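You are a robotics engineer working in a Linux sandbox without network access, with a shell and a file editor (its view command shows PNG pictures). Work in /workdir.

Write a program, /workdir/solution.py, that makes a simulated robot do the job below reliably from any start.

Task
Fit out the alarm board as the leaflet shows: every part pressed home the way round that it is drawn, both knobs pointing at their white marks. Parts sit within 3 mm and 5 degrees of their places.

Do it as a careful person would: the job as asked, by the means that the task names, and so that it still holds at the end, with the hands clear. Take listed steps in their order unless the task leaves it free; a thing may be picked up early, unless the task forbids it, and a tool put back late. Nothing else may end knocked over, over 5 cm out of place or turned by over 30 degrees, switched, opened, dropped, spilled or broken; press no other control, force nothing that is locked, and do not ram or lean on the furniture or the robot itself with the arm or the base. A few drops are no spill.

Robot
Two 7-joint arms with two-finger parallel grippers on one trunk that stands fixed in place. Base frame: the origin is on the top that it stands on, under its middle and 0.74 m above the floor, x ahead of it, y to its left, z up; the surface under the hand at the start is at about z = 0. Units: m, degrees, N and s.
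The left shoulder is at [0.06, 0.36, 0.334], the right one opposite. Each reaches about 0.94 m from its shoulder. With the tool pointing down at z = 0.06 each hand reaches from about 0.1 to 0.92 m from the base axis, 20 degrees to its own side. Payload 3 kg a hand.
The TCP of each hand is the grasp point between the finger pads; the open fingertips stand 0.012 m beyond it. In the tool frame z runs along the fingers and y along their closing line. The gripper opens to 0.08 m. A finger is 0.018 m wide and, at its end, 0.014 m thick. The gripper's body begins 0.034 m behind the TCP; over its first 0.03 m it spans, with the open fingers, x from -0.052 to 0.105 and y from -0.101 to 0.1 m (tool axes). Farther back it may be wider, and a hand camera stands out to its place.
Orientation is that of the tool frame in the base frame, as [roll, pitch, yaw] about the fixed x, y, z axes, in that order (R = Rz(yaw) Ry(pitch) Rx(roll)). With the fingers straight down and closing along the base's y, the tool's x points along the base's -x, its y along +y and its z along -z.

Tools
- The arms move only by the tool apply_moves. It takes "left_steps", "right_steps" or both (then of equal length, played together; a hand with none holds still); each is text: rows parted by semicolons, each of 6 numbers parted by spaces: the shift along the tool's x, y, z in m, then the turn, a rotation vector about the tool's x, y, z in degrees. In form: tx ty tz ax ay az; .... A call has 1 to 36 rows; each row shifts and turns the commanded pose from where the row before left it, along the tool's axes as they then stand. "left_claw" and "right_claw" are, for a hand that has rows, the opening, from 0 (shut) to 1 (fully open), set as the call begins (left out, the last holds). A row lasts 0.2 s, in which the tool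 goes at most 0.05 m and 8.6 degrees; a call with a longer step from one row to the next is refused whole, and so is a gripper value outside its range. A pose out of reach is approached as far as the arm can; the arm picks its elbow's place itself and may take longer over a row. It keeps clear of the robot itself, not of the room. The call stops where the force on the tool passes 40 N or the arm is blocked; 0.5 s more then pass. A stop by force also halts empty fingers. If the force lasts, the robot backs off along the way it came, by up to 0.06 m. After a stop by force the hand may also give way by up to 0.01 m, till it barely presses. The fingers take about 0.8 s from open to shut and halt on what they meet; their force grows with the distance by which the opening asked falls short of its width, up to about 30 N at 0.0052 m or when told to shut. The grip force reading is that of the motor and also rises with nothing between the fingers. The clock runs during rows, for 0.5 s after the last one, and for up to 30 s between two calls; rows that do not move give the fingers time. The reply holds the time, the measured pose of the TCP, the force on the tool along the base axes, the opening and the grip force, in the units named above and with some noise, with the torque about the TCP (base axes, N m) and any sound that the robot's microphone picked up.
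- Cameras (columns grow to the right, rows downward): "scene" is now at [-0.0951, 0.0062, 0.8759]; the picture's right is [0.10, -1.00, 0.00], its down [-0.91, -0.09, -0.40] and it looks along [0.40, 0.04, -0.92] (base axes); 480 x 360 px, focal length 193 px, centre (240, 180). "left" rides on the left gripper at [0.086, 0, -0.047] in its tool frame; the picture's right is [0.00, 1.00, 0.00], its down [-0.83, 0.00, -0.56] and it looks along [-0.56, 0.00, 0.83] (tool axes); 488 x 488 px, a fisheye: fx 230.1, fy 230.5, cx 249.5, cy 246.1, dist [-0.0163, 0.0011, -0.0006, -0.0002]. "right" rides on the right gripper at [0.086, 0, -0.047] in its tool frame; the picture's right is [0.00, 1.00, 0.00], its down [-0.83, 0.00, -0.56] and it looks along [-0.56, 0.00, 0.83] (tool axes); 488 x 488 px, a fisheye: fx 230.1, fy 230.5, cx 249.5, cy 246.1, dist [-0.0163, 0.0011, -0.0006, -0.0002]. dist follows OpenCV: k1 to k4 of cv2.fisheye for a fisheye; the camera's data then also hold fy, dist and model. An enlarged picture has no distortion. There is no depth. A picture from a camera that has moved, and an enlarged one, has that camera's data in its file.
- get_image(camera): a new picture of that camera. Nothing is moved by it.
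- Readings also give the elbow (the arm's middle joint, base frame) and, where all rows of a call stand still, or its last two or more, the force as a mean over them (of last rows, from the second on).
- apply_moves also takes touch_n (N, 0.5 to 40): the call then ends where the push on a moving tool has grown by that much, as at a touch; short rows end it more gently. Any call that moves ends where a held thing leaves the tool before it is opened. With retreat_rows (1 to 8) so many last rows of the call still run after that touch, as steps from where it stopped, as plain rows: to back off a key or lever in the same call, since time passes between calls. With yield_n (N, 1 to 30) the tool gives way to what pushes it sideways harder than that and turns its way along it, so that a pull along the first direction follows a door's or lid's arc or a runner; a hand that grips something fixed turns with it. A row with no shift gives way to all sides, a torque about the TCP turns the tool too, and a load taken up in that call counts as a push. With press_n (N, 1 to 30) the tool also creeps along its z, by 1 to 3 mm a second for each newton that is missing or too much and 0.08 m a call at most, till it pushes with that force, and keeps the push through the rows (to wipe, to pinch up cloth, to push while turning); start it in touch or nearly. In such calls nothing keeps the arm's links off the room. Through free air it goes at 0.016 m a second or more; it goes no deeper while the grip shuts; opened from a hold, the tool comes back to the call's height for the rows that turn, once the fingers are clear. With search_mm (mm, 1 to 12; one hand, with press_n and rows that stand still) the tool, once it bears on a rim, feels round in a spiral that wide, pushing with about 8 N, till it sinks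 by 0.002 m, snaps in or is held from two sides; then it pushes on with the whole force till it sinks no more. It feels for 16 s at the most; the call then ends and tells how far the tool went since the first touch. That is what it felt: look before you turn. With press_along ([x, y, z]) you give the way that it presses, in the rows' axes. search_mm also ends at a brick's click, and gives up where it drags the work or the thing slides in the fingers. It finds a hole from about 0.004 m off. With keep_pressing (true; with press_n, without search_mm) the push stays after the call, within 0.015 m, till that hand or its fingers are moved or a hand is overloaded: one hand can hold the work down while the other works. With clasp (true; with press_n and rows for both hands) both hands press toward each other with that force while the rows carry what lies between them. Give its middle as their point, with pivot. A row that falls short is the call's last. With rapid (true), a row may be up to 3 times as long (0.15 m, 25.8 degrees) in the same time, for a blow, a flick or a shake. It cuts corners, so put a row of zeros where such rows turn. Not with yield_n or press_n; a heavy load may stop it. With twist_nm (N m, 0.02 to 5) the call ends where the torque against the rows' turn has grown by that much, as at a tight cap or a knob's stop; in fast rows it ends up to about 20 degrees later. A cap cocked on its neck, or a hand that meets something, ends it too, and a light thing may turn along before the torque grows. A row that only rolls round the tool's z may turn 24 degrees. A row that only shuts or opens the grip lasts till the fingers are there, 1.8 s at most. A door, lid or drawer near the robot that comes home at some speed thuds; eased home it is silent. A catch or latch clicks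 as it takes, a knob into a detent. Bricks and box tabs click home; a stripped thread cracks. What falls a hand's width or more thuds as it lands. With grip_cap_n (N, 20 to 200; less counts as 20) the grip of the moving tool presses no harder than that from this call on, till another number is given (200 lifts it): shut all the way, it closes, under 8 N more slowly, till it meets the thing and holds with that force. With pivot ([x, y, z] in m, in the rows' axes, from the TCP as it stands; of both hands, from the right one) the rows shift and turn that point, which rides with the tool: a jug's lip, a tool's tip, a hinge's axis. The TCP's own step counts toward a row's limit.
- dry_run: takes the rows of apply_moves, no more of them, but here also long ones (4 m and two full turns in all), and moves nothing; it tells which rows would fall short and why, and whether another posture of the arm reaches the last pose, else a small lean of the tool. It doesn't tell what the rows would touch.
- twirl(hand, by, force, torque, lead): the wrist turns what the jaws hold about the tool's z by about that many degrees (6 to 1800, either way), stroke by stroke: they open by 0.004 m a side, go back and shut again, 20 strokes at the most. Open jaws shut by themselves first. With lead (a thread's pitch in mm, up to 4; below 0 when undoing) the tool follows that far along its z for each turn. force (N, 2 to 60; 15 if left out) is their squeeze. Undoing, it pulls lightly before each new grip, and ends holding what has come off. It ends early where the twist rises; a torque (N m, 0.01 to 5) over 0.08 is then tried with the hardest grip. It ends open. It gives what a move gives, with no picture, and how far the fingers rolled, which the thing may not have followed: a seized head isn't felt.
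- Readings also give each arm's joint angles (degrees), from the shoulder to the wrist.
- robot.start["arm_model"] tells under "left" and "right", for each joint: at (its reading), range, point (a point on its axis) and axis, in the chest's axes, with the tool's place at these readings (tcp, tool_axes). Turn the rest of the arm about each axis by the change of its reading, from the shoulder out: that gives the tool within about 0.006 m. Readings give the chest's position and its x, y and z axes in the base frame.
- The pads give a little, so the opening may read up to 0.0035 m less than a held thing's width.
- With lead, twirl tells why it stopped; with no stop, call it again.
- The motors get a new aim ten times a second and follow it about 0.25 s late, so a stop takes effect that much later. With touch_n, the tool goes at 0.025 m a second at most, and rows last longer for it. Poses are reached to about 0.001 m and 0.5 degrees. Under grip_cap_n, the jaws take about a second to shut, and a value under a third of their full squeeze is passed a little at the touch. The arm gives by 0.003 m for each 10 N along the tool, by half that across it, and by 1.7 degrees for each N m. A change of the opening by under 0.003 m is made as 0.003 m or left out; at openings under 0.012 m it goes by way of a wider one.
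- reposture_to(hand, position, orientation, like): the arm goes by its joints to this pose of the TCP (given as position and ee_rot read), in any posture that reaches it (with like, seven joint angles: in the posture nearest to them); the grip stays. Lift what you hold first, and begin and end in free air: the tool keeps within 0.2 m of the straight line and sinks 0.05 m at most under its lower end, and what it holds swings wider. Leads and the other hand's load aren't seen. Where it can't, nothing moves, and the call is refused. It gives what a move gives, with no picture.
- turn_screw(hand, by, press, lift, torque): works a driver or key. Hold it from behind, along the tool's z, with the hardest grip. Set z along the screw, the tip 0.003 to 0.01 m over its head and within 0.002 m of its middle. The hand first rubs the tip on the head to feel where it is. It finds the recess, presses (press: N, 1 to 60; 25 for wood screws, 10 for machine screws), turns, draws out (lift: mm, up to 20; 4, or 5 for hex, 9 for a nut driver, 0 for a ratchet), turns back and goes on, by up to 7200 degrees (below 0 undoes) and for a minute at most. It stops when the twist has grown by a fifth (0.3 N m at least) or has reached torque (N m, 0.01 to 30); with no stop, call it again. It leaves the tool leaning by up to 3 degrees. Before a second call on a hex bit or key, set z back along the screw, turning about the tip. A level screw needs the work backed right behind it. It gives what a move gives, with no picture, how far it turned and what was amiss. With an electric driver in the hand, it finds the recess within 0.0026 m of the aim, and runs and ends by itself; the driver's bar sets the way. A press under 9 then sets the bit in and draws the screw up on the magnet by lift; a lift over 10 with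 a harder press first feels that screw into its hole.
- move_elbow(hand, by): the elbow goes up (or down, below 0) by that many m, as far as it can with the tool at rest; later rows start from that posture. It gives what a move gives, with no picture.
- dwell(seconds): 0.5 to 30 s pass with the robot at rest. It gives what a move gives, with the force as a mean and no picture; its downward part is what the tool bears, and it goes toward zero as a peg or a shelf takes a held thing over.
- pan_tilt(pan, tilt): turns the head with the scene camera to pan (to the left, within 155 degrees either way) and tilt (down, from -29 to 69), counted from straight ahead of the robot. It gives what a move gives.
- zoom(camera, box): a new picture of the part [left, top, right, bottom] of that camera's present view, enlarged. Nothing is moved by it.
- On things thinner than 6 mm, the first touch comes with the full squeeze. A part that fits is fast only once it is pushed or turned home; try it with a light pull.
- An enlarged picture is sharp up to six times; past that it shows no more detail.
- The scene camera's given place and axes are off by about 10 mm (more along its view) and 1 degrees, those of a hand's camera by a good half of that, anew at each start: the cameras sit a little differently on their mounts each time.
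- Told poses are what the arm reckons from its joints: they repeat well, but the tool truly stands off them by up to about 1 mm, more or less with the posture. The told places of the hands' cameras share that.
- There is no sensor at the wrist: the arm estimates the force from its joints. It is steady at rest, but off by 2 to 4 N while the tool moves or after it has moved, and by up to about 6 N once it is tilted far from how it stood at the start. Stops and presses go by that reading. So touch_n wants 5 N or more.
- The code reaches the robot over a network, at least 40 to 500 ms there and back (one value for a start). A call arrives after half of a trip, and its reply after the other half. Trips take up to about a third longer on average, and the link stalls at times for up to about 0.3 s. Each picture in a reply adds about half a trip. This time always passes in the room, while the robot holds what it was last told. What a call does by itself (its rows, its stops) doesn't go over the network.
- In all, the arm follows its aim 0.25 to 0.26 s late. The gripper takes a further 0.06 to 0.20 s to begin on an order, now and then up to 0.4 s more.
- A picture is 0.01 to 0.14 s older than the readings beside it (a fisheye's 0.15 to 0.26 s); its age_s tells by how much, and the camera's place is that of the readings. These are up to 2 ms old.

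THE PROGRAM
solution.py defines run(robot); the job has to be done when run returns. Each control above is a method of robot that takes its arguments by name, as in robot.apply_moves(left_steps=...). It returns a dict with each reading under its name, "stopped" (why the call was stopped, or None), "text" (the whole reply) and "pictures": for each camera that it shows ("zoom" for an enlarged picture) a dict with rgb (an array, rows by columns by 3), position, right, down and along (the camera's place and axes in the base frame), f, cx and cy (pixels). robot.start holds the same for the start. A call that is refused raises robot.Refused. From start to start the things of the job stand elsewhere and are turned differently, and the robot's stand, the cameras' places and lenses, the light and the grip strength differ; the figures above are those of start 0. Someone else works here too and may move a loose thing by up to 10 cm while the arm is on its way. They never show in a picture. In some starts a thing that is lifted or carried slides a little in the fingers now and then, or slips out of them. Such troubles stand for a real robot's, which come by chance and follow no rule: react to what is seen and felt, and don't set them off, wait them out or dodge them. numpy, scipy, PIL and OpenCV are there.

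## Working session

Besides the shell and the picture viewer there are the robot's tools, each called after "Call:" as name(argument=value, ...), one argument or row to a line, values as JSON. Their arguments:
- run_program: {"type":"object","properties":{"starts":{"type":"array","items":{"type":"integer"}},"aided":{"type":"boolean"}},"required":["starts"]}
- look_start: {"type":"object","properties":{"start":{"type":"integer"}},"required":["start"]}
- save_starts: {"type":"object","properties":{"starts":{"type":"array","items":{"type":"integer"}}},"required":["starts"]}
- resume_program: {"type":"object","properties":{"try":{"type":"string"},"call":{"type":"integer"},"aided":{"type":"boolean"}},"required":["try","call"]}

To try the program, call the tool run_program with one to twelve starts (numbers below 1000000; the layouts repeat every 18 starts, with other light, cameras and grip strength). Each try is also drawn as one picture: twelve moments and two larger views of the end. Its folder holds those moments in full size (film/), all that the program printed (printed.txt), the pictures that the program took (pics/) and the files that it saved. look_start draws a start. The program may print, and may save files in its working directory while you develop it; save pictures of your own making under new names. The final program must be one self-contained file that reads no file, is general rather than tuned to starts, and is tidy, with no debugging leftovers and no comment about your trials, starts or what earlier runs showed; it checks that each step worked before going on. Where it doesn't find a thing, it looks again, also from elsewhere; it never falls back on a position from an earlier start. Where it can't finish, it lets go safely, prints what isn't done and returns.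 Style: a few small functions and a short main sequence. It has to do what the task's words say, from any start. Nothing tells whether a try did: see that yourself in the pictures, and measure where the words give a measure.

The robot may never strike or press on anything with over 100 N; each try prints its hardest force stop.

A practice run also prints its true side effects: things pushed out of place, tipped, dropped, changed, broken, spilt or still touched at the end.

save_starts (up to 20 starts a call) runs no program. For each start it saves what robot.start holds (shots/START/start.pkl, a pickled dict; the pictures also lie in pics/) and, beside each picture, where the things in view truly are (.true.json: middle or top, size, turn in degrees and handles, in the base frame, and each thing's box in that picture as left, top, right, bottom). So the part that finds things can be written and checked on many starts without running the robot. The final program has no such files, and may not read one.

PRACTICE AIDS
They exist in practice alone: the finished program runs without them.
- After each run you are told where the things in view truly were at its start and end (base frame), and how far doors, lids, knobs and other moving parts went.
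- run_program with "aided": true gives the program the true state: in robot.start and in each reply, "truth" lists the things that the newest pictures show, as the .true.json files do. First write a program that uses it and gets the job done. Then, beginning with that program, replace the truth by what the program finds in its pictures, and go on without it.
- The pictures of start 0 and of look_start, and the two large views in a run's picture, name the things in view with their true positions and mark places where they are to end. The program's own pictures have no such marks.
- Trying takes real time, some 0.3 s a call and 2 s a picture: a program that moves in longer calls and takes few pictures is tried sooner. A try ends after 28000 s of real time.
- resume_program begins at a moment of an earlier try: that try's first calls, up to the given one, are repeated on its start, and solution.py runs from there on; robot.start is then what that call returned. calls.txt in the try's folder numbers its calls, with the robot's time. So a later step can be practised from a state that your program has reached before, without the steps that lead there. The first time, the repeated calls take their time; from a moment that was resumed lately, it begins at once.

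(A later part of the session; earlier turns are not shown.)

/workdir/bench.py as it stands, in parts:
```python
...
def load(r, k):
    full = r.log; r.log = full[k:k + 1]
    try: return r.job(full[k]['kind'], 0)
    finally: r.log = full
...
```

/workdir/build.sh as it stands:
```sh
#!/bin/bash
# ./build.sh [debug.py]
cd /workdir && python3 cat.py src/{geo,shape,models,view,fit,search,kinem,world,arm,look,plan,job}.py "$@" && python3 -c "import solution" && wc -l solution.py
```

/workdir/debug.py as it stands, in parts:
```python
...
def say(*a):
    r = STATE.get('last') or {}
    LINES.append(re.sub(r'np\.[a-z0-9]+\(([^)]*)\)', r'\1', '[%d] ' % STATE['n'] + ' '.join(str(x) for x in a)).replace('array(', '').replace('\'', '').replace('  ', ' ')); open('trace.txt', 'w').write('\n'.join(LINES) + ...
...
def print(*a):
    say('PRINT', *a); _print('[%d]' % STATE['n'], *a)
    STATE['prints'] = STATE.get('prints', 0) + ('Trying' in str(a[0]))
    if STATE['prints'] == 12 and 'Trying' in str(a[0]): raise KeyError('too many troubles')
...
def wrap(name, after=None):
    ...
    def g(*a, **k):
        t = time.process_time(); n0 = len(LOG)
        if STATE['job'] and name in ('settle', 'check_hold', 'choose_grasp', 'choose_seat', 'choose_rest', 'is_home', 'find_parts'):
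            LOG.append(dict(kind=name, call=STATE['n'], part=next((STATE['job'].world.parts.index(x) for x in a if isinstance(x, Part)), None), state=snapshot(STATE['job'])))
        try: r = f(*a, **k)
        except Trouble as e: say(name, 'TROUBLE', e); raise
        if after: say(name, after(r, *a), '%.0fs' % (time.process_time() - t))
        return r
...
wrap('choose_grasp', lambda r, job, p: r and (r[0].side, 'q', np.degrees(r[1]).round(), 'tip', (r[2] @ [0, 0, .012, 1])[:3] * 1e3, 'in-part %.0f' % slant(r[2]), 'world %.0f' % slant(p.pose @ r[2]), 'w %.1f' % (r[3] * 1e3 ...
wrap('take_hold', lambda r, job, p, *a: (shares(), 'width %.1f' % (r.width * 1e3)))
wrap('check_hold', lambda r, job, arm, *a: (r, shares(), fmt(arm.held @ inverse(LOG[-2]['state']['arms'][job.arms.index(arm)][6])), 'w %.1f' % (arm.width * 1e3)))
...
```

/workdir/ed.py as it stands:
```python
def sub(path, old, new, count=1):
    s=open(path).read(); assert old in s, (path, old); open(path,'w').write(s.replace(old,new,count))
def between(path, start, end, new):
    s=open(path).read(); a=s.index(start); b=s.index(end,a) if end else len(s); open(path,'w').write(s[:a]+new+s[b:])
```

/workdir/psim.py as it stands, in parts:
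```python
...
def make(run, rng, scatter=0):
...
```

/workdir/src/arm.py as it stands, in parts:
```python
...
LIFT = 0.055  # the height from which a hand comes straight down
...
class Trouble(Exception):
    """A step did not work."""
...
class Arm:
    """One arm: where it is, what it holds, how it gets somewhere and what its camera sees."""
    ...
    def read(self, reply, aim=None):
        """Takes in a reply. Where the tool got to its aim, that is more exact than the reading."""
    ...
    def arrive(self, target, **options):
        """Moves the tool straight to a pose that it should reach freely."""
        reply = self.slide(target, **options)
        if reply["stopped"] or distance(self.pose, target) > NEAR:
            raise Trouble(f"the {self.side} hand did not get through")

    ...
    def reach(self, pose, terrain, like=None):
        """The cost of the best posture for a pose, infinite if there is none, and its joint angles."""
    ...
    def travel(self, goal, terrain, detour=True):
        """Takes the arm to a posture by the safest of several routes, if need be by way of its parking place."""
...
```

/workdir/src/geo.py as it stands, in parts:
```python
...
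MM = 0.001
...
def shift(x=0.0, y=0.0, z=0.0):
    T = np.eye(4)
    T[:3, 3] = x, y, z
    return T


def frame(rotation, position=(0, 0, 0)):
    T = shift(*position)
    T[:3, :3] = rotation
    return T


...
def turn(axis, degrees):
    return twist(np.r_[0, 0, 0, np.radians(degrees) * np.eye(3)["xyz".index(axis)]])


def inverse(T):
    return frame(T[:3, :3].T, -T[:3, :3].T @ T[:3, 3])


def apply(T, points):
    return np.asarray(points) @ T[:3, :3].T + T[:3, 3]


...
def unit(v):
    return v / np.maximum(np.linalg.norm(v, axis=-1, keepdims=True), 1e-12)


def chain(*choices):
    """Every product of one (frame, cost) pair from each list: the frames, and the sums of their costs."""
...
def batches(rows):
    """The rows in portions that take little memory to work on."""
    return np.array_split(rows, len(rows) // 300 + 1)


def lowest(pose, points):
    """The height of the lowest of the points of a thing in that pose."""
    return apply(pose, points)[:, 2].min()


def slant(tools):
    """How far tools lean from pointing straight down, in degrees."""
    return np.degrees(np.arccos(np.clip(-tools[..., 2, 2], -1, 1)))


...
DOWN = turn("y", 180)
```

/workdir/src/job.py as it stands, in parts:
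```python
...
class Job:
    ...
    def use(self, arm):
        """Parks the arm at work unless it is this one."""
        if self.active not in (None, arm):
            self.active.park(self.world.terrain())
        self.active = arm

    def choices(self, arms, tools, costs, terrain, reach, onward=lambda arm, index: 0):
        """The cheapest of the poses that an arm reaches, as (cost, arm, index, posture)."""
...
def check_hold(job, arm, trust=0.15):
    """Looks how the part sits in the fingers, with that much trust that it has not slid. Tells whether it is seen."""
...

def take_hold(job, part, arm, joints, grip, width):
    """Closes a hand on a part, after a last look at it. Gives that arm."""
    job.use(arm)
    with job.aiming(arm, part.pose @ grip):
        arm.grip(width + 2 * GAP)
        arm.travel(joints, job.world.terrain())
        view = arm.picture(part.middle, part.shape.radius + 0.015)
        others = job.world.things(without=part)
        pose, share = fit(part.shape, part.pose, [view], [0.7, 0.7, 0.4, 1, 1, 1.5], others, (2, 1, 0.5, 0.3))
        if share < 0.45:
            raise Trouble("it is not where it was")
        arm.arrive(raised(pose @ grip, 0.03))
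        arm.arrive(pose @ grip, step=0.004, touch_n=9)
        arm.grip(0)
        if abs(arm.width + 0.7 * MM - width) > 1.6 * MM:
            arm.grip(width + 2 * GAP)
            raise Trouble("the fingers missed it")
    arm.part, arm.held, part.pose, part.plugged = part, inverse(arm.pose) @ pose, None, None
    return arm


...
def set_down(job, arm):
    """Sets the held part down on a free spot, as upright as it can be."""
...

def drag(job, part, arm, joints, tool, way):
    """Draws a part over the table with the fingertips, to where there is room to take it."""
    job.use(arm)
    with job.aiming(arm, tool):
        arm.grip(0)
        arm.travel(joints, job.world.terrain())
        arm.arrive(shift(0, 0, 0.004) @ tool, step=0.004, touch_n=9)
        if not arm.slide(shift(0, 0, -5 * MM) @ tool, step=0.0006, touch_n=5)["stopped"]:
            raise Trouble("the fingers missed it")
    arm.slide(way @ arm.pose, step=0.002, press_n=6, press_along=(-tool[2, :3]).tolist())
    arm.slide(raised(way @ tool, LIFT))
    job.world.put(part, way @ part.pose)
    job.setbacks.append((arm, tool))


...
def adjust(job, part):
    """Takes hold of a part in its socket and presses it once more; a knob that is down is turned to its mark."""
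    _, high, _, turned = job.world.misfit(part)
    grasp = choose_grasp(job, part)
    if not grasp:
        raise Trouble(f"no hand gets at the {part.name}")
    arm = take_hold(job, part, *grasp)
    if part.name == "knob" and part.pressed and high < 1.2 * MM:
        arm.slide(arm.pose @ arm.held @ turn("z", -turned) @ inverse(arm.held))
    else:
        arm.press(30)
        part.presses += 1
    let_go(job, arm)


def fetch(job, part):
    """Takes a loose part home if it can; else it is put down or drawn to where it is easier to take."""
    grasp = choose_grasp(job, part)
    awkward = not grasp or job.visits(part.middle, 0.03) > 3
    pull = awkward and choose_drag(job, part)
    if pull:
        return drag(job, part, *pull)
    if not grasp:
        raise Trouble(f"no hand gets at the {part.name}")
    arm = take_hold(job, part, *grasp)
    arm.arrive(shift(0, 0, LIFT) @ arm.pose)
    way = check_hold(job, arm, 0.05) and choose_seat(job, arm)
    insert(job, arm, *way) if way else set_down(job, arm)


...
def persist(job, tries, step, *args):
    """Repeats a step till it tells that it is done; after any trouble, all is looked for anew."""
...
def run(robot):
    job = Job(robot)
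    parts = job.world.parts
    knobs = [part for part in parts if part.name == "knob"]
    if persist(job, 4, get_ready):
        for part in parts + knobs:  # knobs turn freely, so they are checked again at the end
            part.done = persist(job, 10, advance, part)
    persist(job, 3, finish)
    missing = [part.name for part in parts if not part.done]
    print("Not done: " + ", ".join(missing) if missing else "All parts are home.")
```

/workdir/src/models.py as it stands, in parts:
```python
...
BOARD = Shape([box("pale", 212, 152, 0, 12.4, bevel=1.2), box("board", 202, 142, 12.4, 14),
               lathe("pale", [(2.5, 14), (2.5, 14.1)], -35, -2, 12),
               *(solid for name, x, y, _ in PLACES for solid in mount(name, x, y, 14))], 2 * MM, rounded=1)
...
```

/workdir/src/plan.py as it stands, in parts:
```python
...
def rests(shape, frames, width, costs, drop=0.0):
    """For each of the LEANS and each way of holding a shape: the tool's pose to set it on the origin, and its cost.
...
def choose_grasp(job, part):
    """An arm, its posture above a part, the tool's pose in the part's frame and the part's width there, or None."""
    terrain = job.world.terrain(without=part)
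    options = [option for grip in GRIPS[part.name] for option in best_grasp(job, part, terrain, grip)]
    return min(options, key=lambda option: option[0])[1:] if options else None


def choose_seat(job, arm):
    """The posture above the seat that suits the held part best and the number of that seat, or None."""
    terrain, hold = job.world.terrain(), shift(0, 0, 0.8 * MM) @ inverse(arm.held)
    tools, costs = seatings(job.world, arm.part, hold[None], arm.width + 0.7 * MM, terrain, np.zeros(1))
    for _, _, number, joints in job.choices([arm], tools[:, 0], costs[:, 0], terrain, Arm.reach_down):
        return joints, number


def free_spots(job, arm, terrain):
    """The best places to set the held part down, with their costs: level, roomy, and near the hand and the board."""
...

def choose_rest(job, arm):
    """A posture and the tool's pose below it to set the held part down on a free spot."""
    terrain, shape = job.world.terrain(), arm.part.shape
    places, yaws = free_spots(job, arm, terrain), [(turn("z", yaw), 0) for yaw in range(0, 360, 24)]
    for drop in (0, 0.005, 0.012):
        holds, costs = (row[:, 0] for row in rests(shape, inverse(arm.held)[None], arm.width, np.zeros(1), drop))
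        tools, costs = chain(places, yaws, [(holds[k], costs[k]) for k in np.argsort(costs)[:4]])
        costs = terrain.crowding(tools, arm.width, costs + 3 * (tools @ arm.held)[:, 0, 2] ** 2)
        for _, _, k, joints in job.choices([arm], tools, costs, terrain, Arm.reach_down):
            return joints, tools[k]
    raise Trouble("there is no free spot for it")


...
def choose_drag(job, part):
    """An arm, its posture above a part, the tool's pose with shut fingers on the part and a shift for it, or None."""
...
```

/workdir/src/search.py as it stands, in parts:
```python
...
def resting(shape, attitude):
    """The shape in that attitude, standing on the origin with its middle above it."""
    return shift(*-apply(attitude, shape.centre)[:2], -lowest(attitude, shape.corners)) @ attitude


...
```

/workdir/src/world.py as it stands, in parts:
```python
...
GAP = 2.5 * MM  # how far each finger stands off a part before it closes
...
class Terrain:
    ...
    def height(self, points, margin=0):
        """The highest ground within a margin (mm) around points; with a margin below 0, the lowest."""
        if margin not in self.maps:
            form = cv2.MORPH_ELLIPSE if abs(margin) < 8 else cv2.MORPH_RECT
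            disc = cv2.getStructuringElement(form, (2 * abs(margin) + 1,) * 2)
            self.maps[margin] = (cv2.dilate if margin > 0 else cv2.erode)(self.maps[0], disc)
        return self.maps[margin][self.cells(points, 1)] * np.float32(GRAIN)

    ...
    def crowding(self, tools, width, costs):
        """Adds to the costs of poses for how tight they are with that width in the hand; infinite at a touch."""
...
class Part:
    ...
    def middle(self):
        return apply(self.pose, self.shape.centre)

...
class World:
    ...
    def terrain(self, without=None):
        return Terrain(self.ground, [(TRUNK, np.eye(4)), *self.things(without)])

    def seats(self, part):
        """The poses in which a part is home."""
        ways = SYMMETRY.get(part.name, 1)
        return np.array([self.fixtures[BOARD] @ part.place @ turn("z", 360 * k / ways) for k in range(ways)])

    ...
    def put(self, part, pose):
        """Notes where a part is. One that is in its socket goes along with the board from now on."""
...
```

View /workdir/tmp/o.png

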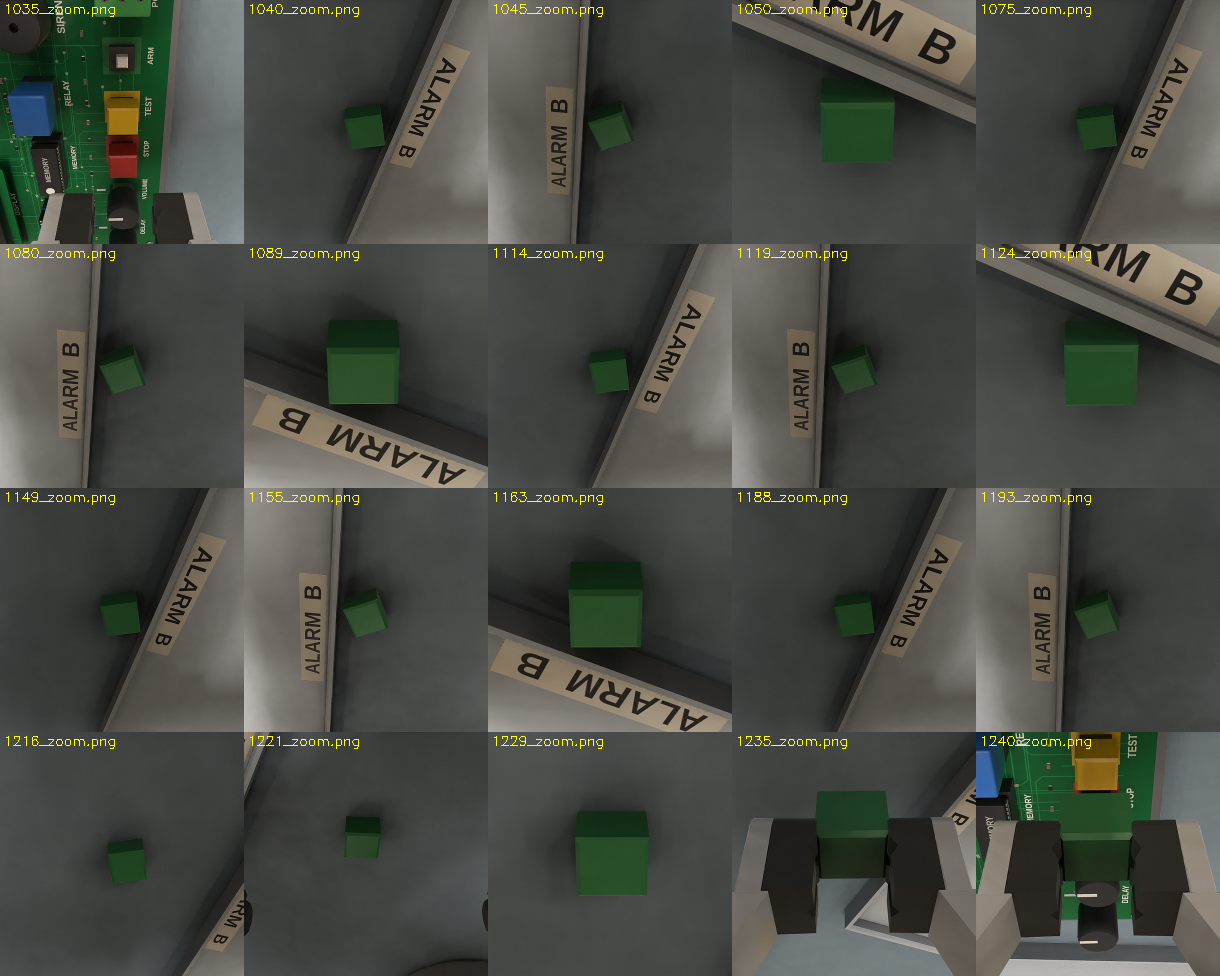

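```bash
cd /workdir && cat src/shape.py src/geo.py | grep -v "^$" | sed -n 1,175p
```

```text
from geo import *
# ---------------------------------------------------------------- shapes
# The hue of each vivid colour and its spread, in degrees, and the span of warmth of each pale tint.
HUES = {"red": (-28, 14), "rust": (-17, 14), "orange": (0, 12), "yellow": (16, 11), "lime": (40, 14),
        "green": (92, 18), "board": (108, 18), "blue": (190, 22)}
TINTS = {"table": (-0.07, 0.06), "grey": (0.06, 0.18), "beige": (0.18, 0.45)}
COLOURS = ["black", "pale", *TINTS, *HUES, "cloth"]
def box(colour, length, width, low, high, x=0.0, y=0.0, bevel=0.0):
    """A box with bevelled edges, in mm."""
    half = np.array([length, width, high - low]) / 2
    corners = [np.array(signs) * (half - bevel * (1 - np.eye(3)[k]))
               for signs in itertools.product((-1, 1), repeat=3) for k in range(3 if bevel else 1)]
    return colour, (np.array(corners) + [x, y, (low + high) / 2]) * MM
def hull(*solids):
    return solids[0][0], np.concatenate([points for _, points in solids])
def lathe(colour, profile, x=0.0, y=0.0, sides=24):
    """A round body from (radius, height) pairs, in mm."""
    around = np.arange(sides) * 2 * np.pi / sides
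    return colour, np.array([[x + r * np.cos(a), y + r * np.sin(a), z] for r, z in profile for a in around]) * MM
def walls(colour, length, width, low, high, x=0.0, y=0.0, thick=2.5, chamfer=0.7):
    """Four walls around an opening that is chamfered at the top, in mm."""
    section = [(0, low), (thick, low), (thick, high - chamfer), (thick - chamfer, high), (0, high)]
    corners = [(1, 1), (-1, 1), (-1, -1), (1, -1)]
    rings = [[[x + a * (length / 2 - inset), y + b * (width / 2 - inset), z] for inset, z in section]
             for a, b in corners]
    return [(colour, np.array(rings[k] + rings[k - 1]) * MM) for k in range(4)]
class Shape:
    """A rigid thing made of coloured convex solids, the first few of which may have no clear edges."""
    def __init__(self, solids, step=0.8 * MM, rounded=0):
        self.solids, self.patterns = solids, {}
        self.colours = np.array([COLOURS.index(colour) for colour, _ in solids])
        self.corners = np.concatenate([points for _, points in solids])
        self.centre = (self.corners.min(0) + self.corners.max(0)) / 2
        self.radius = np.linalg.norm(self.corners - self.centre, axis=1).max()
        self.planes, self.bounds, edges = [], [], []
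        for number, (_, points) in enumerate(solids):
            faces = ConvexHull(points)
            self.planes.append(np.unique(faces.equations.round(7), axis=0))
            self.bounds.append((points.mean(0), np.linalg.norm(points - points.mean(0), axis=1).max()))
            for i, k in itertools.product(range(faces.nsimplex), range(3)):
                normals = faces.equations[[i, faces.neighbors[i, k]], :3]
                if number >= rounded and i < faces.neighbors[i, k] and normals[0] @ normals[1] < 0.9999:
                    a, b = points[np.delete(faces.simplices[i], k)]
                    count = max(1, int(np.linalg.norm(b - a) / step))
                    edges += [[a + (b - a) * (j + 0.5) / count, (b - a) / count, *normals] for j in range(count)]
        self.edges = np.array(edges)
    def cast(self, origin, rays):
        """How far along each ray the shape is met, and the colour there (-1 for a miss)."""
        depth, colour = np.full(len(rays), np.inf), np.full(len(rays), -1)
        directions = unit(rays)
        for planes, (middle, radius), own in zip(self.planes, self.bounds, self.colours):
            offset = middle - origin
            near = np.flatnonzero(offset @ offset - (directions @ offset) ** 2 < radius ** 2)
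            if len(near):
                slope = planes[:, :3] @ rays[near].T + 1e-12
                reach = -(planes[:, :3] @ origin + planes[:, 3])[:, None] / slope
                enter = np.where(slope < 0, reach, 0).max(0)
                hit = (enter < np.where(slope > 0, reach, np.inf).min(0)) & (enter < depth[near])
                depth[near[hit]], colour[near[hit]] = enter[hit], own
        return depth, colour
    def pattern(self, direction):
        """Points, colours and weights that tell the shape from a direction: for each colour, in it and around it."""
        if direction not in self.patterns:
            toward, step = unit(np.array(direction, float)), max(0.6 * MM, self.radius / 60)
            span = np.arange(-self.radius - 8 * step, self.radius + 8 * step, step)
            sideways = unit(np.cross(toward, [0.37, 0.84, 0.4]))
            rays = (span[:, None, None] * sideways + span[:, None] * np.cross(toward, sideways) - toward).reshape(-1, 3)
            depth, seen = self.cast(self.centre + toward, rays)
            points = self.centre + toward + rays * np.where(seen < 0, 1, depth)[:, None]
            chosen, total = [(points[:6], [0] * 6, [0] * 6)], 1e-6
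            for colour in np.unique(seen[seen >= 0]):
                inside = seen == colour
                away = ndimage.distance_transform_edt(~inside.reshape(len(span), -1)).ravel()
                beside = ~inside & (seen >= 0) & (away < 5.5)
                outside = (seen < 0) & (away < 9) & (COLOURS[colour] != "pale")
                around = [mask for mask in (beside, outside) if mask.sum() > 0.1 * inside.sum()]
                if inside.sum() > 5 and around:
                    weight = inside.sum() ** 0.6 * (0.5 if COLOURS[colour] == "pale" else 1)
                    total += weight
                    for sign, mask in ((1, inside), *((-1 / len(around), mask) for mask in around)):
                        count = int(96 * abs(sign))
                        index = np.flatnonzero(mask)[(np.arange(count) * 0.618034 % 1 * mask.sum()).astype(int)]
                        chosen.append((points[index], np.full(count, colour), np.full(count, sign * weight / count)))
            points, colours, weights = map(np.concatenate, zip(*chosen))
            self.patterns[direction] = points.astype(np.float32), colours, weights / total
        return self.patterns[direction]
"""Fits out the alarm board as its leaflet shows.
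Every thing of the job is modelled as a few coloured solids, found in the pictures by its colours and measured by its
edges. The board serves to calibrate the cameras. Then the parts are taken in the leaflet's order: each is looked at
closely, gripped, stood upright first if it has fallen over, lined up over its socket by the hand's camera, pressed till
it snaps in, and looked at again. Arms move by routes that are checked against a height map of the table.
Poses are 4 x 4 frames. Lengths are in metres and angles in degrees, unless noted.
"""
import contextlib
import itertools
import cv2
import numpy as np
from scipy import ndimage
from scipy.optimize import least_squares
from scipy.spatial import ConvexHull
from scipy.spatial.transform import Rotation
MM = 0.001
UP = np.array([0.0, 0.0, 1.0])
# ---------------------------------------------------------------- frames
def shift(x=0.0, y=0.0, z=0.0):
    T = np.eye(4)
    T[:3, 3] = x, y, z
    return T
def frame(rotation, position=(0, 0, 0)):
    T = shift(*position)
    T[:3, :3] = rotation
    return T
def twist(v):
    """The frame that is shifted by v[:3] and turned by the rotation vector v[3:6]."""
    return frame(cv2.Rodrigues(np.array(v[3:6], float))[0], v[:3])
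def turn(axis, degrees):
    return twist(np.r_[0, 0, 0, np.radians(degrees) * np.eye(3)["xyz".index(axis)]])
def inverse(T):
    return frame(T[:3, :3].T, -T[:3, :3].T @ T[:3, 3])
def apply(T, points):
    return np.asarray(points) @ T[:3, :3].T + T[:3, 3]
def rotvec(T):
    return Rotation.from_matrix(T[:3, :3]).as_rotvec()
def angle(T):
    return np.degrees(np.linalg.norm(rotvec(T)))
def distance(A, B):
    return np.linalg.norm(A[:3, 3] - B[:3, 3])
def unit(v):
    return v / np.maximum(np.linalg.norm(v, axis=-1, keepdims=True), 1e-12)
def chain(*choices):
    """Every product of one (frame, cost) pair from each list: the frames, and the sums of their costs."""
    frames, costs = np.eye(4)[None], np.zeros(1)
    for pairs in choices:
        more, extra = map(np.array, zip(*pairs))
        frames, costs = (frames[:, None] @ more).reshape(-1, 4, 4), (costs[:, None] + extra).ravel()
    return frames, costs
def batches(rows):
    """The rows in portions that take little memory to work on."""
    return np.array_split(rows, len(rows) // 300 + 1)
def lowest(pose, points):
    """The height of the lowest of the points of a thing in that pose."""
    return apply(pose, points)[:, 2].min()
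def slant(tools):
    """How far tools lean from pointing straight down, in degrees."""
    return np.degrees(np.arccos(np.clip(-tools[..., 2, 2], -1, 1)))
def level(T):
    """The frame put flat on the table."""
    return shift(*T[:2, 3]) @ turn("z", np.degrees(np.arctan2(T[1, 0], T[0, 0])))
def metric(spread):
    """Three lengths in mm and three angles in degrees, as metres and radians."""
    return np.array(spread) * np.repeat([MM, np.pi / 180], 3)
DOWN = turn("y", 180)
```

```bash
cd /workdir && rm -rf runs/027_start10[1-8]/pics runs/027_start11*/pics && cat > drops.py <<'E'
"""parts dropped on the board: python3 - make N | python3 - test k n < drops.py"""
from psim import *
def skin(shape, rng):
    out=[shape.corners, shape.edges[::2,0]]
    for _,pts in shape.solids:
        h=ConvexHull(pts)
        for s in h.simplices:
            a,b,c=pts[s]; n=int(np.linalg.norm(np.cross(b-a,c-a))/2/(2*MM)**2)
            if n: w=rng.dirichlet([1,1,1],n); out.append(w@pts[s])
    return np.concatenate(out)
def setup(run,i):
    j=make(run,np.random.default_rng(1)); w=j.world
    for p in w.parts[:i]: w.put(p,w.seats(p)[0])
    return j,w.parts[i]
def drop(j,p,rng):
    ter=j.world.terrain(without=p); P=skin(p.shape,rng)-p.shape.centre
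    xy=apply(j.world.fixtures[BOARD],[rng.uniform(-.1,.1),rng.uniform(-.07,.07),0])*[1,1,0]
    R=(Rotation.random(random_state=rng.integers(1e9)) if rng.random()<.5 else Rotation.from_euler('z',rng.uniform(0,7))*Rotation.from_rotvec(rng.normal(0,.3,3))).as_matrix()
    def z(xy,R): q=P@R.T+xy; g=ter.height(q)-q[:,2]; return g.max(),q[g.argmax()]-xy
    h,c=z(xy,R)
    for k in range(rng.choice([300,1500])):
        d=Rotation.from_rotvec(rng.normal(0,.04,3)*[1,1,.5]*rng.random()).as_matrix()
        x2=xy+((c-d@c)+rng.normal(0,.0005,3)*rng.random())*[1,1,0]; h2,c2=z(x2,d@R)
        if h2<h-1e-5: xy,R,h,c=x2,d@R,h2,c2
    return frame(R,xy+[0,0,h]-R@p.shape.centre)
if sys.argv[1]=='make':
    rng=np.random.default_rng(5); out=[]
    for n in range(int(sys.argv[2])):
        run=list(S)[n%len(S)]; i=n%13; j,p=setup(run,i); out.append((run,i,drop(j,p,rng)))
    pickle.dump(out,open('tmp/drops.pkl','wb'))
elif sys.argv[1]=='test':
    D=pickle.load(open('tmp/drops.pkl','rb'))
    ns=range(int(sys.argv[2]),len(D),int(sys.argv[3])) if len(sys.argv)==4 else map(int,sys.argv[2:])
    for n in ns:
        run,i,T=D[n]; j,p=setup(run,i); j.world.put(p,T); t=time.time()
        r='G' if choose_grasp(j,p) else 'D' if choose_drag(j,p) else 'NONE'
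        print(n,r,p.name,apply(inverse(j.world.fixtures[BOARD]),p.middle)*1e3,T[2,:3].round(2).tolist(),'%.0fs'%(time.time()-t),flush=True)
E
time python3 - make 260 < drops.py; export OMP_NUM_THREADS=1 OPENBLAS_NUM_THREADS=1; (timeout 500 python3 - test 0 2 < drops.py > tmp/d0.txt &  timeout 500 python3 - test 1 2 < drops.py > tmp/d1.txt; wait); cat tmp/d0.txt tmp/d1.txt | awk '{print $2}' | sort | uniq -c; cat tmp/d0.txt tmp/d1.txt | grep -v " G " | sort -k3,3
```

```text
     41 D
    206 G
     13 NONE
105 D controller [114.   4.  17.] [0.34, -0.45, -0.82] 3s
157 NONE controller [-41. -16.  26.] [0.0, 0.88, -0.48] 0s
196 D controller [ -67. -101.   10.] [-0.0, -0.49, 0.87] 1s
235 D controller [ 77. -46.  31.] [0.34, -0.79, 0.5] 2s
27 D controller [  2. -26.  30.] [0.37, 0.63, 0.68] 2s
66 D controller [-15.  41.  27.] [-0.2, 0.92, 0.33] 2s
116 D green key [ 36. -28.  20.] [-0.0, 0.01, 1.0] 0s
168 NONE green key [ 93. -23.  20.] [-0.0, -0.0, 1.0] 0s
194 D green key [ 15. -26.  22.] [1.0, 0.0, 0.0] 1s
220 D green key [-78. -24.  20.] [0.01, 0.0, 1.0] 0s
25 D green key [ 63. -57.  24.] [-0.71, -0.0, 0.71] 1s
51 NONE green key [ 67. -37.  25.] [-0.23, -0.63, 0.74] 0s
77 D green key [-63. -65.  22.] [-1.0, -0.0, 0.0] 0s
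90 D green key [-37. -21.  20.] [0.0, -0.0, -1.0] 0s
138 D knob [-119.   57.   10.] [-0.8, -0.61, 0.0] 1s
178 D knob [-71. -25.  26.] [0.27, -0.93, 0.24] 1s
217 D knob [-77. -23.  26.] [-0.13, 0.56, -0.82] 1s
242 D knob [ 39. -27.  26.] [-0.11, -0.8, -0.59] 1s
8 D knob [50. 16. 22.] [0.0, 0.0, -1.0] 0s
130 D memory chip [ 72. -93.   8.] [-0.0, -0.72, 0.7] 2s
156 D memory chip [  1. -18.  26.] [-0.34, -0.9, 0.25] 2s
39 D memory chip [ 64. -63.  21.] [0.0, 0.98, 0.22] 1s
110 D motion sensor [-61.  17.  35.] [-0.54, -0.69, -0.47] 3s
136 D motion sensor [ 9. 66. 25.] [-0.37, -0.73, -0.57] 2s
149 D motion sensor [-92. -80.  20.] [-0.68, -0.73, 0.08] 2s
162 D motion sensor [ 3. 39. 29.] [0.48, 0.62, -0.62] 2s
227 D motion sensor [-5. 17. 32.] [-0.16, -0.88, 0.45] 3s
32 NONE motion sensor [  6. -31.  25.] [-0.5, 0.5, -0.71] 1s
45 NONE motion sensor [ 64. -29.  25.] [-0.43, 0.62, -0.66] 1s
84 D motion sensor [-99. -31.  25.] [-0.03, -0.97, -0.23] 1s
97 NONE motion sensor [47. 22. 25.] [-0.0, 0.98, -0.2] 1s
101 D red key [ 68. -30.  23.] [0.99, -0.14, -0.0] 0s
244 D red key [-122.  -26.    6.] [-0.0, 0.0, -1.0] 0s
257 D red key [49. 42. 27.] [0.51, 0.85, 0.1] 1s
223 D relay [-21.  87.  14.] [0.74, -0.68, 0.0] 1s
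109 D smoke sensor [-37. -12.  32.] [-0.69, -0.71, -0.12] 2s
148 D smoke sensor [-71.  66.  34.] [-0.85, 0.48, 0.21] 2s
252 NONE smoke sensor [ 8. 21. 26.] [-0.0, -0.0, 1.0] 0s
5 NONE smoke sensor [ 59. -33.  24.] [-0.0, 0.98, -0.18] 0s
96 D smoke sensor [-132.   57.   10.] [-0.0, 0.98, -0.17] 1s
137 NONE terminal block [-40.   1.  34.] [0.62, -0.48, 0.62] 0s
20 D terminal block [-70.  22.  34.] [-0.52, -0.78, 0.34] 2s
228 D terminal block [118.  57.  13.] [0.73, -0.68, 0.0] 2s
59 D terminal block [33. 20. 22.] [-1.0, -0.0, 0.01] 0s
11 NONE yellow key [55. -4. 22.] [-1.0, 0.0, 0.0] 0s
115 D yellow key [-33.  17.  22.] [-1.0, 0.0, -0.0] 1s
141 NONE yellow key [-71.  19.  29.] [0.88, -0.35, 0.32] 0s
167 D yellow key [-78.  19.  26.] [-0.65, -0.46, 0.61] 1s
180 NONE yellow key [51. 88.  6.] [0.0, -0.0, 1.0] 1s
193 D yellow key [ -2. -26.  20.] [-0.01, 0.0, 1.0] 0s
206 D yellow key [-48. -24.  22.] [-1.0, -0.0, -0.0] 0s
219 D yellow key [-43. -24.  20.] [-0.0, -0.01, 1.0] 0s
232 D yellow key [ 21. -66.  20.] [-0.0, -0.0, -1.0] 0s
24 NONE yellow key [54.  2. 22.] [1.0, -0.0, -0.0] 0s
real	0m18.966s
user	0m18.939s
sys	0m0.168s
```

```bash
cd /workdir
python3 - <<'E'
s=open('src/plan.py').read()
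a='''def choose_seat(job, arm):'''
b='''def pinches(part):
    """Poses of the tool in which the fingers would catch a part anywhere, its widths there, and the costs."""
    points = apply(part.pose, part.shape.edges[:, 0])
    top = shift(*part.middle[:2], points[:, 2].max())
    tools, costs = chain([(top @ turn("z", yaw), 0) for yaw in range(0, 360, 10)],
                         [(shift(along * MM), (along / 12) ** 2) for along in range(-16, 17, 4)],
                         [(turn("x", roll), (roll / 20) ** 2) for roll in (-20, -10, 0, 10, 20)],
                         [(turn("y", tilt) @ DOWN, abs(tilt) / 40) for tilt in (-36, -18, 0, 18, 36)],
                         [(shift(0, 0, (deep - 12) * MM), (6 / deep) ** 2) for deep in (3, 4.5, 6.5, 9, 13)])
    widths = np.zeros(len(tools))
    for rows in batches(np.arange(len(tools))):
        seen = np.float32(points - tools[rows, None, :3, 3]) @ np.float32(tools[rows, :3, :3] / MM)
        inset = np.minimum(9 - np.abs(seen[..., 0]), 12 - seen[..., 2])  # how far a point lies within the pads' outline
        outer, inner = (np.where(inset > least, [seen[..., 1], -seen[..., 1]], -99) for least in (-0.5, 1.5))
        touched = outer > outer.max(2, keepdims=True) - 0.7
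        left, right = (touched[..., None] * seen).sum(2) / touched.sum(2)[..., None]
        skew, taper = np.degrees(np.arccos(unit(left - right)[:, 1].clip(0, 1))), (outer.max(2) - inner.max(2)).max(0)
        widths[rows] = outer.max(2).sum(0) * MM
        tools[rows, :3, 3] += tools[rows, :3, 1] * (left + right)[:, 1:2] / 2 * MM
        firm = (skew < 22) & (taper < 0.7) & (widths[rows] > 11.5 * MM) & (widths[rows] < 0.072)
        costs[rows] += np.where(firm & (seen[..., 2].min(1) > -30), (skew / 10) ** 2 + 2 * taper, np.inf)
    return tools, widths.round(3), costs


def choose_pinch(job, part):
    """Like choose_grasp, but any hold will do in which the part can be lifted out of where it lies."""
    terrain, (tools, widths, costs) = job.world.terrain(without=part), pinches(part)
    for width in np.unique(widths[costs < np.inf]):
        costs[widths == width] = terrain.crowding(tools[widths == width], width, costs[widths == width])
    for _, arm, k, joints in job.choices(job.arms, tools, costs, terrain, Arm.reach_down):
        return arm, joints, inverse(part.pose) @ tools[k], widths[k]


def choose_seat(job, arm):'''
assert a in s
open('src/plan.py','w').write(s.replace(a,b))
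s=open('drops.py').read()
s=s.replace("r='G' if choose_grasp(j,p) else 'D' if choose_drag(j,p) else 'NONE'","g=choose_pinch(j,p); r=('P' if g else '')+('D' if choose_drag(j,p) else '') or 'NONE'")
s=s.replace("'%.0fs'%(time.time()-t),flush","g and 'w %.0f slant %.0f'%(g[3]*1e3,slant(T@g[2])),'%.0fs'%(time.time()-t),flush")
open('drops.py','w').write(s)
E
cat tmp/d0.txt tmp/d1.txt | grep -v " G " | awk '{print $1}' | sort -n > tmp/hard.txt
export OMP_NUM_THREADS=1 OPENBLAS_NUM_THREADS=1; (timeout 550 python3 - test $(sed -n '1~2p' tmp/hard.txt) < drops.py > tmp/e0.txt &  timeout 550 python3 - test $(sed -n '2~2p' tmp/hard.txt) < drops.py > tmp/e1.txt; wait); cat tmp/e0.txt tmp/e1.txt | awk '{print $2}' | sort | uniq -c; cat tmp/e0.txt tmp/e1.txt | sort -k2,3
```

```text
      3 D
      3 NONE
     10 P
     38 PD
220 D green key [-78. -24.  20.] [0.01, 0.0, 1.0] None 1s
101 D red key [ 68. -30.  23.] [0.99, -0.14, -0.0] None 1s
219 D yellow key [-43. -24.  20.] [-0.0, -0.01, 1.0] None 1s
51 NONE green key [ 67. -37.  25.] [-0.23, -0.63, 0.74] None 1s
11 NONE yellow key [55. -4. 22.] [-1.0, 0.0, 0.0] None 1s
24 NONE yellow key [54.  2. 22.] [1.0, -0.0, -0.0] None 1s
157 P controller [-41. -16.  26.] [0.0, 0.88, -0.48] w 45 slant 18 4s
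168 P green key [ 93. -23.  20.] [-0.0, -0.0, 1.0] w 17 slant 0 1s
32 P motion sensor [  6. -31.  25.] [-0.5, 0.5, -0.71] w 32 slant 20 5s
45 P motion sensor [ 64. -29.  25.] [-0.43, 0.62, -0.66] w 21 slant 21 5s
97 P motion sensor [47. 22. 25.] [-0.0, 0.98, -0.2] w 33 slant 21 4s
252 P smoke sensor [ 8. 21. 26.] [-0.0, -0.0, 1.0] w 19 slant 0 4s
5 P smoke sensor [ 59. -33.  24.] [-0.0, 0.98, -0.18] w 24 slant 0 4s
137 P terminal block [-40.   1.  34.] [0.62, -0.48, 0.62] w 27 slant 0 2s
141 P yellow key [-71.  19.  29.] [0.88, -0.35, 0.32] w 19 slant 0 1s
180 P yellow key [51. 88.  6.] [0.0, -0.0, 1.0] w 23 slant 0 1s
105 PD controller [114.   4.  17.] [0.34, -0.45, -0.82] w 18 slant 0 6s
196 PD controller [ -67. -101.   10.] [-0.0, -0.49, 0.87] w 21 slant 0 5s
235 PD controller [ 77. -46.  31.] [0.34, -0.79, 0.5] w 41 slant 10 5s
27 PD controller [  2. -26.  30.] [0.37, 0.63, 0.68] w 41 slant 10 5s
66 PD controller [-15.  41.  27.] [-0.2, 0.92, 0.33] w 47 slant 0 5s
116 PD green key [ 36. -28.  20.] [-0.0, 0.01, 1.0] w 22 slant 0 1s
194 PD green key [ 15. -26.  22.] [1.0, 0.0, 0.0] w 19 slant 0 1s
25 PD green key [ 63. -57.  24.] [-0.71, -0.0, 0.71] w 25 slant 10 2s
77 PD green key [-63. -65.  22.] [-1.0, -0.0, 0.0] w 16 slant 18 1s
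90 PD green key [-37. -21.  20.] [0.0, -0.0, -1.0] w 16 slant 0 1s
138 PD knob [-119.   57.   10.] [-0.8, -0.61, 0.0] w 16 slant 18 2s
178 PD knob [-71. -25.  26.] [0.27, -0.93, 0.24] w 25 slant 10 2s
217 PD knob [-77. -23.  26.] [-0.13, 0.56, -0.82] w 25 slant 21 2s
242 PD knob [ 39. -27.  26.] [-0.11, -0.8, -0.59] w 25 slant 18 3s
8 PD knob [50. 16. 22.] [0.0, 0.0, -1.0] w 20 slant 0 2s
130 PD memory chip [ 72. -93.   8.] [-0.0, -0.72, 0.7] w 39 slant 0 4s
156 PD memory chip [  1. -18.  26.] [-0.34, -0.9, 0.25] w 39 slant 36 4s
39 PD memory chip [ 64. -63.  21.] [0.0, 0.98, 0.22] w 37 slant 0 4s
110 PD motion sensor [-61.  17.  35.] [-0.54, -0.69, -0.47] w 20 slant 21 6s
136 PD motion sensor [ 9. 66. 25.] [-0.37, -0.73, -0.57] w 29 slant 18 6s
149 PD motion sensor [-92. -80.  20.] [-0.68, -0.73, 0.08] w 29 slant 21 6s
162 PD motion sensor [ 3. 39. 29.] [0.48, 0.62, -0.62] w 20 slant 10 6s
227 PD motion sensor [-5. 17. 32.] [-0.16, -0.88, 0.45] w 36 slant 0 7s
84 PD motion sensor [-99. -31.  25.] [-0.03, -0.97, -0.23] w 33 slant 0 7s
244 PD red key [-122.  -26.    6.] [-0.0, 0.0, -1.0] w 22 slant 0 1s
257 PD red key [49. 42. 27.] [0.51, 0.85, 0.1] w 22 slant 18 2s
223 PD relay [-21.  87.  14.] [0.74, -0.68, 0.0] w 24 slant 0 2s
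109 PD smoke sensor [-37. -12.  32.] [-0.69, -0.71, -0.12] w 24 slant 10 5s
148 PD smoke sensor [-71.  66.  34.] [-0.85, 0.48, 0.21] w 24 slant 10 5s
96 PD smoke sensor [-132.   57.   10.] [-0.0, 0.98, -0.17] w 34 slant 10 5s
20 PD terminal block [-70.  22.  34.] [-0.52, -0.78, 0.34] w 23 slant 0 4s
228 PD terminal block [118.  57.  13.] [0.73, -0.68, 0.0] w 24 slant 0 4s
59 PD terminal block [33. 20. 22.] [-1.0, -0.0, 0.01] w 25 slant 0 3s
115 PD yellow key [-33.  17.  22.] [-1.0, 0.0, -0.0] w 19 slant 36 2s
167 PD yellow key [-78.  19.  26.] [-0.65, -0.46, 0.61] w 23 slant 37 2s
193 PD yellow key [ -2. -26.  20.] [-0.01, 0.0, 1.0] w 23 slant 0 1s
206 PD yellow key [-48. -24.  22.] [-1.0, -0.0, -0.0] w 19 slant 0 1s
232 PD yellow key [ 21. -66.  20.] [-0.0, -0.0, -1.0] w 16 slant 0 1s
```

```bash
cd /workdir && grep -n "def resting" -A8 src/search.py; grep -n "def upended" -A6 src/search.py; cat ed.py; cat tr.sh; cat exp7.py | head -40
```

```text
85:def resting(shape, attitude):
86-    """The shape in that attitude, standing on the origin with its middle above it."""
87-    return shift(*-apply(attitude, shape.centre)[:2], -lowest(attitude, shape.corners)) @ attitude
88-
89-
90-def search(shape, views, spots, spread, ups=(UP,), yaws=None, most=400, keep=4):
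91-    """The best (pose, score) pairs for a shape that rests over one of the spots with one of the given sides up."""
92-    spots = likely_spots(shape, spots, views, most)
93-    yaws = yaws or range(0, 360, 10 if shape.radius > 0.03 else 20)
79:def upended(up):
80-    """The turn that brings a side of a thing to the top."""
81-    axis = np.cross(up, UP)
82-    return twist(np.r_[0, 0, 0, np.arccos(np.clip(up[2], -1, 1)) * (unit(axis) if axis.any() else np.eye(3)[0])])
83-
84-
85-def resting(shape, attitude):
def sub(path, old, new, count=1):
    s=open(path).read(); assert old in s, (path, old); open(path,'w').write(s.replace(old,new,count))
def between(path, start, end, new):
    s=open(path).read(); a=s.index(start); b=s.index(end,a) if end else len(s); open(path,'w').write(s[:a]+new+s[b:])
#!/bin/bash
# tr.sh run from to : compact trace
awk -F'[][]' -v a=${2:-0} -v b=${3:-99999} '$2>=a && $2<=b' runs/$1*/trace.txt | grep -v -E "overview|refit \(tray|sight_board|choose_seat \(|touch_n: 9" | cut -c1-${4:-170}
import pickle
def run(robot):
    job = Job(robot); rng = np.random.default_rng(1); out = []; pics = []
    ground = np.zeros(CELLS, np.float32)
    terrain = Terrain(ground, [(Shape([lathe("pale", [(98, 0), (98, 400)], 60, y, 36) for y in (-360, 360)], 50 * MM), np.eye(4))])
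    arm = job.arms[0]
    for x, y, z, yaw in ((0.33, 0.0, 0.3, 170), (0.2, 0.13, 0.3, -110), (0.25, -0.12, 0.3, 130), (0.35, 0.05, 0.45, -160)):
        c, q = arm.reach(shift(x, y, z) @ turn('z', yaw) @ turn('y', -15) @ DOWN, terrain)
        if c < np.inf:
            with contextlib.suppress(Trouble):
                arm.travel(q, World().terrain()); robot.dwell(seconds=0.5); pics.append(robot.zoom(camera='left', box=[60, 60, 428, 428])['pictures']['zoom'])
    for yaw in range(0, 360, 30):
        for y in (-0.035, 0.04):
            pose = lambda x: shift(x, y, 0.075) @ turn('z', yaw) @ DOWN
            x = 0.22; c, q = arm.reach(pose(x), terrain)
            if c > 2.5: continue
            try: arm.travel(q, World().terrain())
            except Trouble: out.append(dict(kind='start', q=q, pose=pose(x))); continue
            safe, step = q, 0.024
            while x > 0.03:
                opts = arm.kinematics.postures(pose(x - step)); res = 'noik'
                if len(opts):
                    dist = ((opts - arm.joints) ** 2).sum(1); k = (dist + 0.3 * arm.kinematics.strain(opts)).argmin()
                    if dist[k] < 1.0:
                        try: arm.swing(opts[k]); res = 'ok'
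                        except robot.Refused as e: res = 'refused ' + str(e)
                        except Trouble as e: res = 'stopped'
                        out.append(dict(kind=res, q=opts[k], got=arm.joints, pose=pose(x - step)))
                if res == 'ok': x -= step
                elif step > 0.004 and res != 'stopped': step /= 2
                else: break
            print(yaw, y, 'x %.0f' % (x * 1e3), res[:60])
            with contextlib.suppress(Trouble, robot.Refused): arm.swing(safe)
            arm.slide(shift(0.08, 0, 0.08) @ arm.pose, 0.04)
    pickle.dump(dict(out=out, pics=pics, start=robot.start), open('exp.pkl', 'wb'))
```

```bash
cd /workdir && python3 - <<'E'
from ed import *
sub('src/job.py','def take_hold(job, part, arm, joints, grip, width):','def take_hold(job, part, arm, joints, grip, width, leeway=1.6 * MM):')
sub('src/job.py','- width) > 1.6 * MM:','- width) > leeway:')
sub('src/job.py','def drag(job, part,','''def lift_out(job, part, *pinch):
    """Lifts a part out of a tight spot, held anyhow, and sets it down in the open."""
    arm = take_hold(job, part, *pinch, leeway=4 * MM)
    arm.arrive(shift(0, 0, LIFT) @ arm.pose, step=0.006)
    check_hold(job, arm, 0.05)
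    set_down(job, arm)


def drag(job, part,''')
between('src/job.py','    """Takes a loose part home if it can;','    if not grasp:\n        raise Trouble(f"no hand gets at the {part.name}")\n    arm = take_hold(job, part, *grasp)\n    arm.arrive(shift(0, 0, LIFT)','''    """Takes a loose part home if it can; else it is brought to where it is easier to take."""
    grasp, visits = choose_grasp(job, part), job.visits(part.middle, 0.03)
    remedies = [(choose_pinch, lift_out), (choose_drag, drag)] if not grasp or visits > 2 else []
    for choose, remedy in remedies[::-1 if visits % 2 else 1]:
        way = choose(job, part)
        if way:
            return remedy(job, part, *way)
''')
between('src/job.py','    knobs = [part for part in parts','    persist(job, 3, finish)','''    if persist(job, 4, get_ready):
        for part in parts + parts:  # the second round is for what is left, and for the knobs, which turn freely
            if not part.done or part.name == "knob":
                part.done = persist(job, 12, advance, part)
''')
between('src/plan.py','def choose_rest(job, arm):','    raise Trouble("there is no free spot','''def dumps(arm, drop):
    """Poses of the tool that set the held part on the origin with any side up, and their costs."""
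    for tilt in range(-32, 33, 16):
        pose = resting(arm.part.shape, turn("y", tilt) @ DOWN @ arm.held)
        yield shift(0, 0, drop) @ pose @ inverse(arm.held), 30 + apply(pose, arm.part.shape.centre)[2] / (2 * MM)


def choose_rest(job, arm):
    """A posture and the tool's pose below it to set the held part down on a free spot."""
    terrain, shape = job.world.terrain(), arm.part.shape
    places, yaws = free_spots(job, arm, terrain), [(turn("z", yaw), 0) for yaw in range(0, 360, 24)]
    for drop in (0, 0.005, 0.012):
        holds, costs = (row[:, 0] for row in rests(shape, inverse(arm.held)[None], arm.width, np.zeros(1), drop))
        tools, costs = chain(places, yaws, [(holds[k], costs[k]) for k in np.argsort(costs)[:4]] + [*dumps(arm, drop)])
        costs = terrain.crowding(tools, arm.width, costs + 3 * (tools @ arm.held)[:, 0, 2] ** 2)
        for _, _, k, joints in job.choices([arm], tools, costs, terrain, Arm.reach_down):
            return joints, tools[k]
''')
sub('debug.py',"wrap('take_hold'","wrap('choose_pinch', lambda r, job, p: r and (r[0].side, 'q', np.degrees(r[1]).round(), 'tip', (r[2] @ [0, 0, .012, 1])[:3] * 1e3, 'y', r[2][:3, 1].round(2).tolist(), 'world %.0f' % slant(p.pose @ r[2]), 'w %.1f' % (r[3] * 1e3)))\nwrap('take_hold'")
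sub('debug.py',"'choose_grasp', 'choose_seat'","'choose_grasp', 'choose_pinch', 'choose_seat'")
E
cat > exp8.py <<'E'
# ---- experiment: let each part fall on the board once, and prefer the pinch afterwards
RNG = []; DROPPED = {}
_insert = insert
def insert(job, arm, joints, number):
    part, w = arm.part, job.world
    if not RNG: RNG.append(np.random.default_rng(int(abs(job.robot.start['left_position'][0]) * 1e6) + int(abs(w.fixtures[BOARD][0, 3]) * 1e5)))
    rng = RNG[0]
    if id(part) not in DROPPED and rng.random() < 0.62:
        ter = w.terrain(); home = w.seats(part)[number] @ inverse(arm.held)
        for _ in range(30):
            xy = apply(w.fixtures[BOARD], [rng.uniform(-.085, .085), rng.uniform(-.04, .04), 0])
            turned = turn('z', rng.uniform(-40, 40)); tool = shift(*xy[:2], 0.05 + rng.uniform(0, .015)) @ turned @ frame(w.seats(part)[number][:3, :3]) @ inverse(arm.held)
            c, q = arm.reach(tool, ter)
            if c < 2.5 and ter.crowding(tool[None], arm.width, np.zeros(1))[0] < np.inf:
                arm.travel(q, ter); arm.grip(arm.width + 0.012); DROPPED[id(part)] = rng.random() < 0.6
                say('DROPPED', part.name, apply(inverse(w.fixtures[BOARD]), xy) * 1e3); STATE['prints'] = 0
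                check_hold_lost = arm.pose[:3, 3].copy(); part.lost_at, arm.part = check_hold_lost, None
                raise Trouble('let fall on purpose')
    DROPPED.setdefault(id(part), False)
    return _insert(job, arm, joints, number)
_cg = choose_grasp
def choose_grasp(job, part):
    if DROPPED.get(id(part)) and part.plugged is None:
        DROPPED[id(part)] = False; say('FORCED no grasp'); return None
    return _cg(job, part)
E
./build.sh debug.py exp8.py; awk 'length>120' src/*.py
cat > t36.py <<'E'
from psim import *
import importlib
sys.argv=['x','none']; exec(open('drops.py').read())
D=pickle.load(open('tmp/drops.pkl','rb'))
for n in [int(x) for x in open('tmp/hard.txt')][::3]:
    run,i,T=D[n]; j,p=setup(run,i); j.world.put(p,T); g=choose_pinch(j,p)
    if g:
        arm,q,grip,w=g; j.use(arm); arm.width=w+2*GAP; arm.travel(q,j.world.terrain()); arm.part,arm.held,arm.width,p.pose=p,inverse(grip),w-.0007,None
        t=time.time(); q,tool=choose_rest(j,arm); P=tool@arm.held
        print(n,p.name,'slant %.0f up %.0f low %.1f mid'%(slant(tool),slant(P@DOWN),lowest(P,p.shape.corners)*1e3),apply(P,p.shape.centre)*1e3,'%.0fs'%(time.time()-t))
E
python3 - < t36.py
```

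```text
1933 solution.py
5 smoke sensor slant 0 up 100 low -0.0 mid [530. 240.  10.] 0s
20 terminal block slant 32 up 57 low 5.0 mid [310. 120.  17.] 1s
27 controller slant 32 up 12 low -0.0 mid [510. 320.   9.] 1s
45 motion sensor slant 16 up 139 low 0.0 mid [530. 220.  11.] 0s
66 controller slant 43 up 28 low -0.0 mid [410. -40.  12.] 1s
90 green key slant 0 up 180 low 5.0 mid [310. 120.  11.] 1s
110 motion sensor slant 32 up 134 low 5.0 mid [290. 140.  17.] 0s
130 memory chip slant 0 up 46 low 0.0 mid [ 210. -140.    8.] 1s
138 knob slant 0 up 89 low -0.0 mid [390.  20.  10.] 1s
149 motion sensor slant 32 up 100 low 5.0 mid [ 290. -400.   23.] 0s
162 motion sensor slant 32 up 146 low 5.0 mid [290. 280.  18.] 1s
178 knob slant 16 up 94 low 0.0 mid [370.  40.  10.] 1s
194 green key slant 0 up 90 low 0.0 mid [390. 120.   8.] 1s
217 knob slant 0 up 127 low -0.0 mid [350. 100.  12.] 1s
223 relay slant 32 up 90 low 5.0 mid [290. 140.  16.] 1s
232 yellow key slant 0 up 180 low -0.0 mid [270.  60.   6.] 1s
244 red key slant 0 up 180 low -0.0 mid [410. 100.   6.] 1s
```

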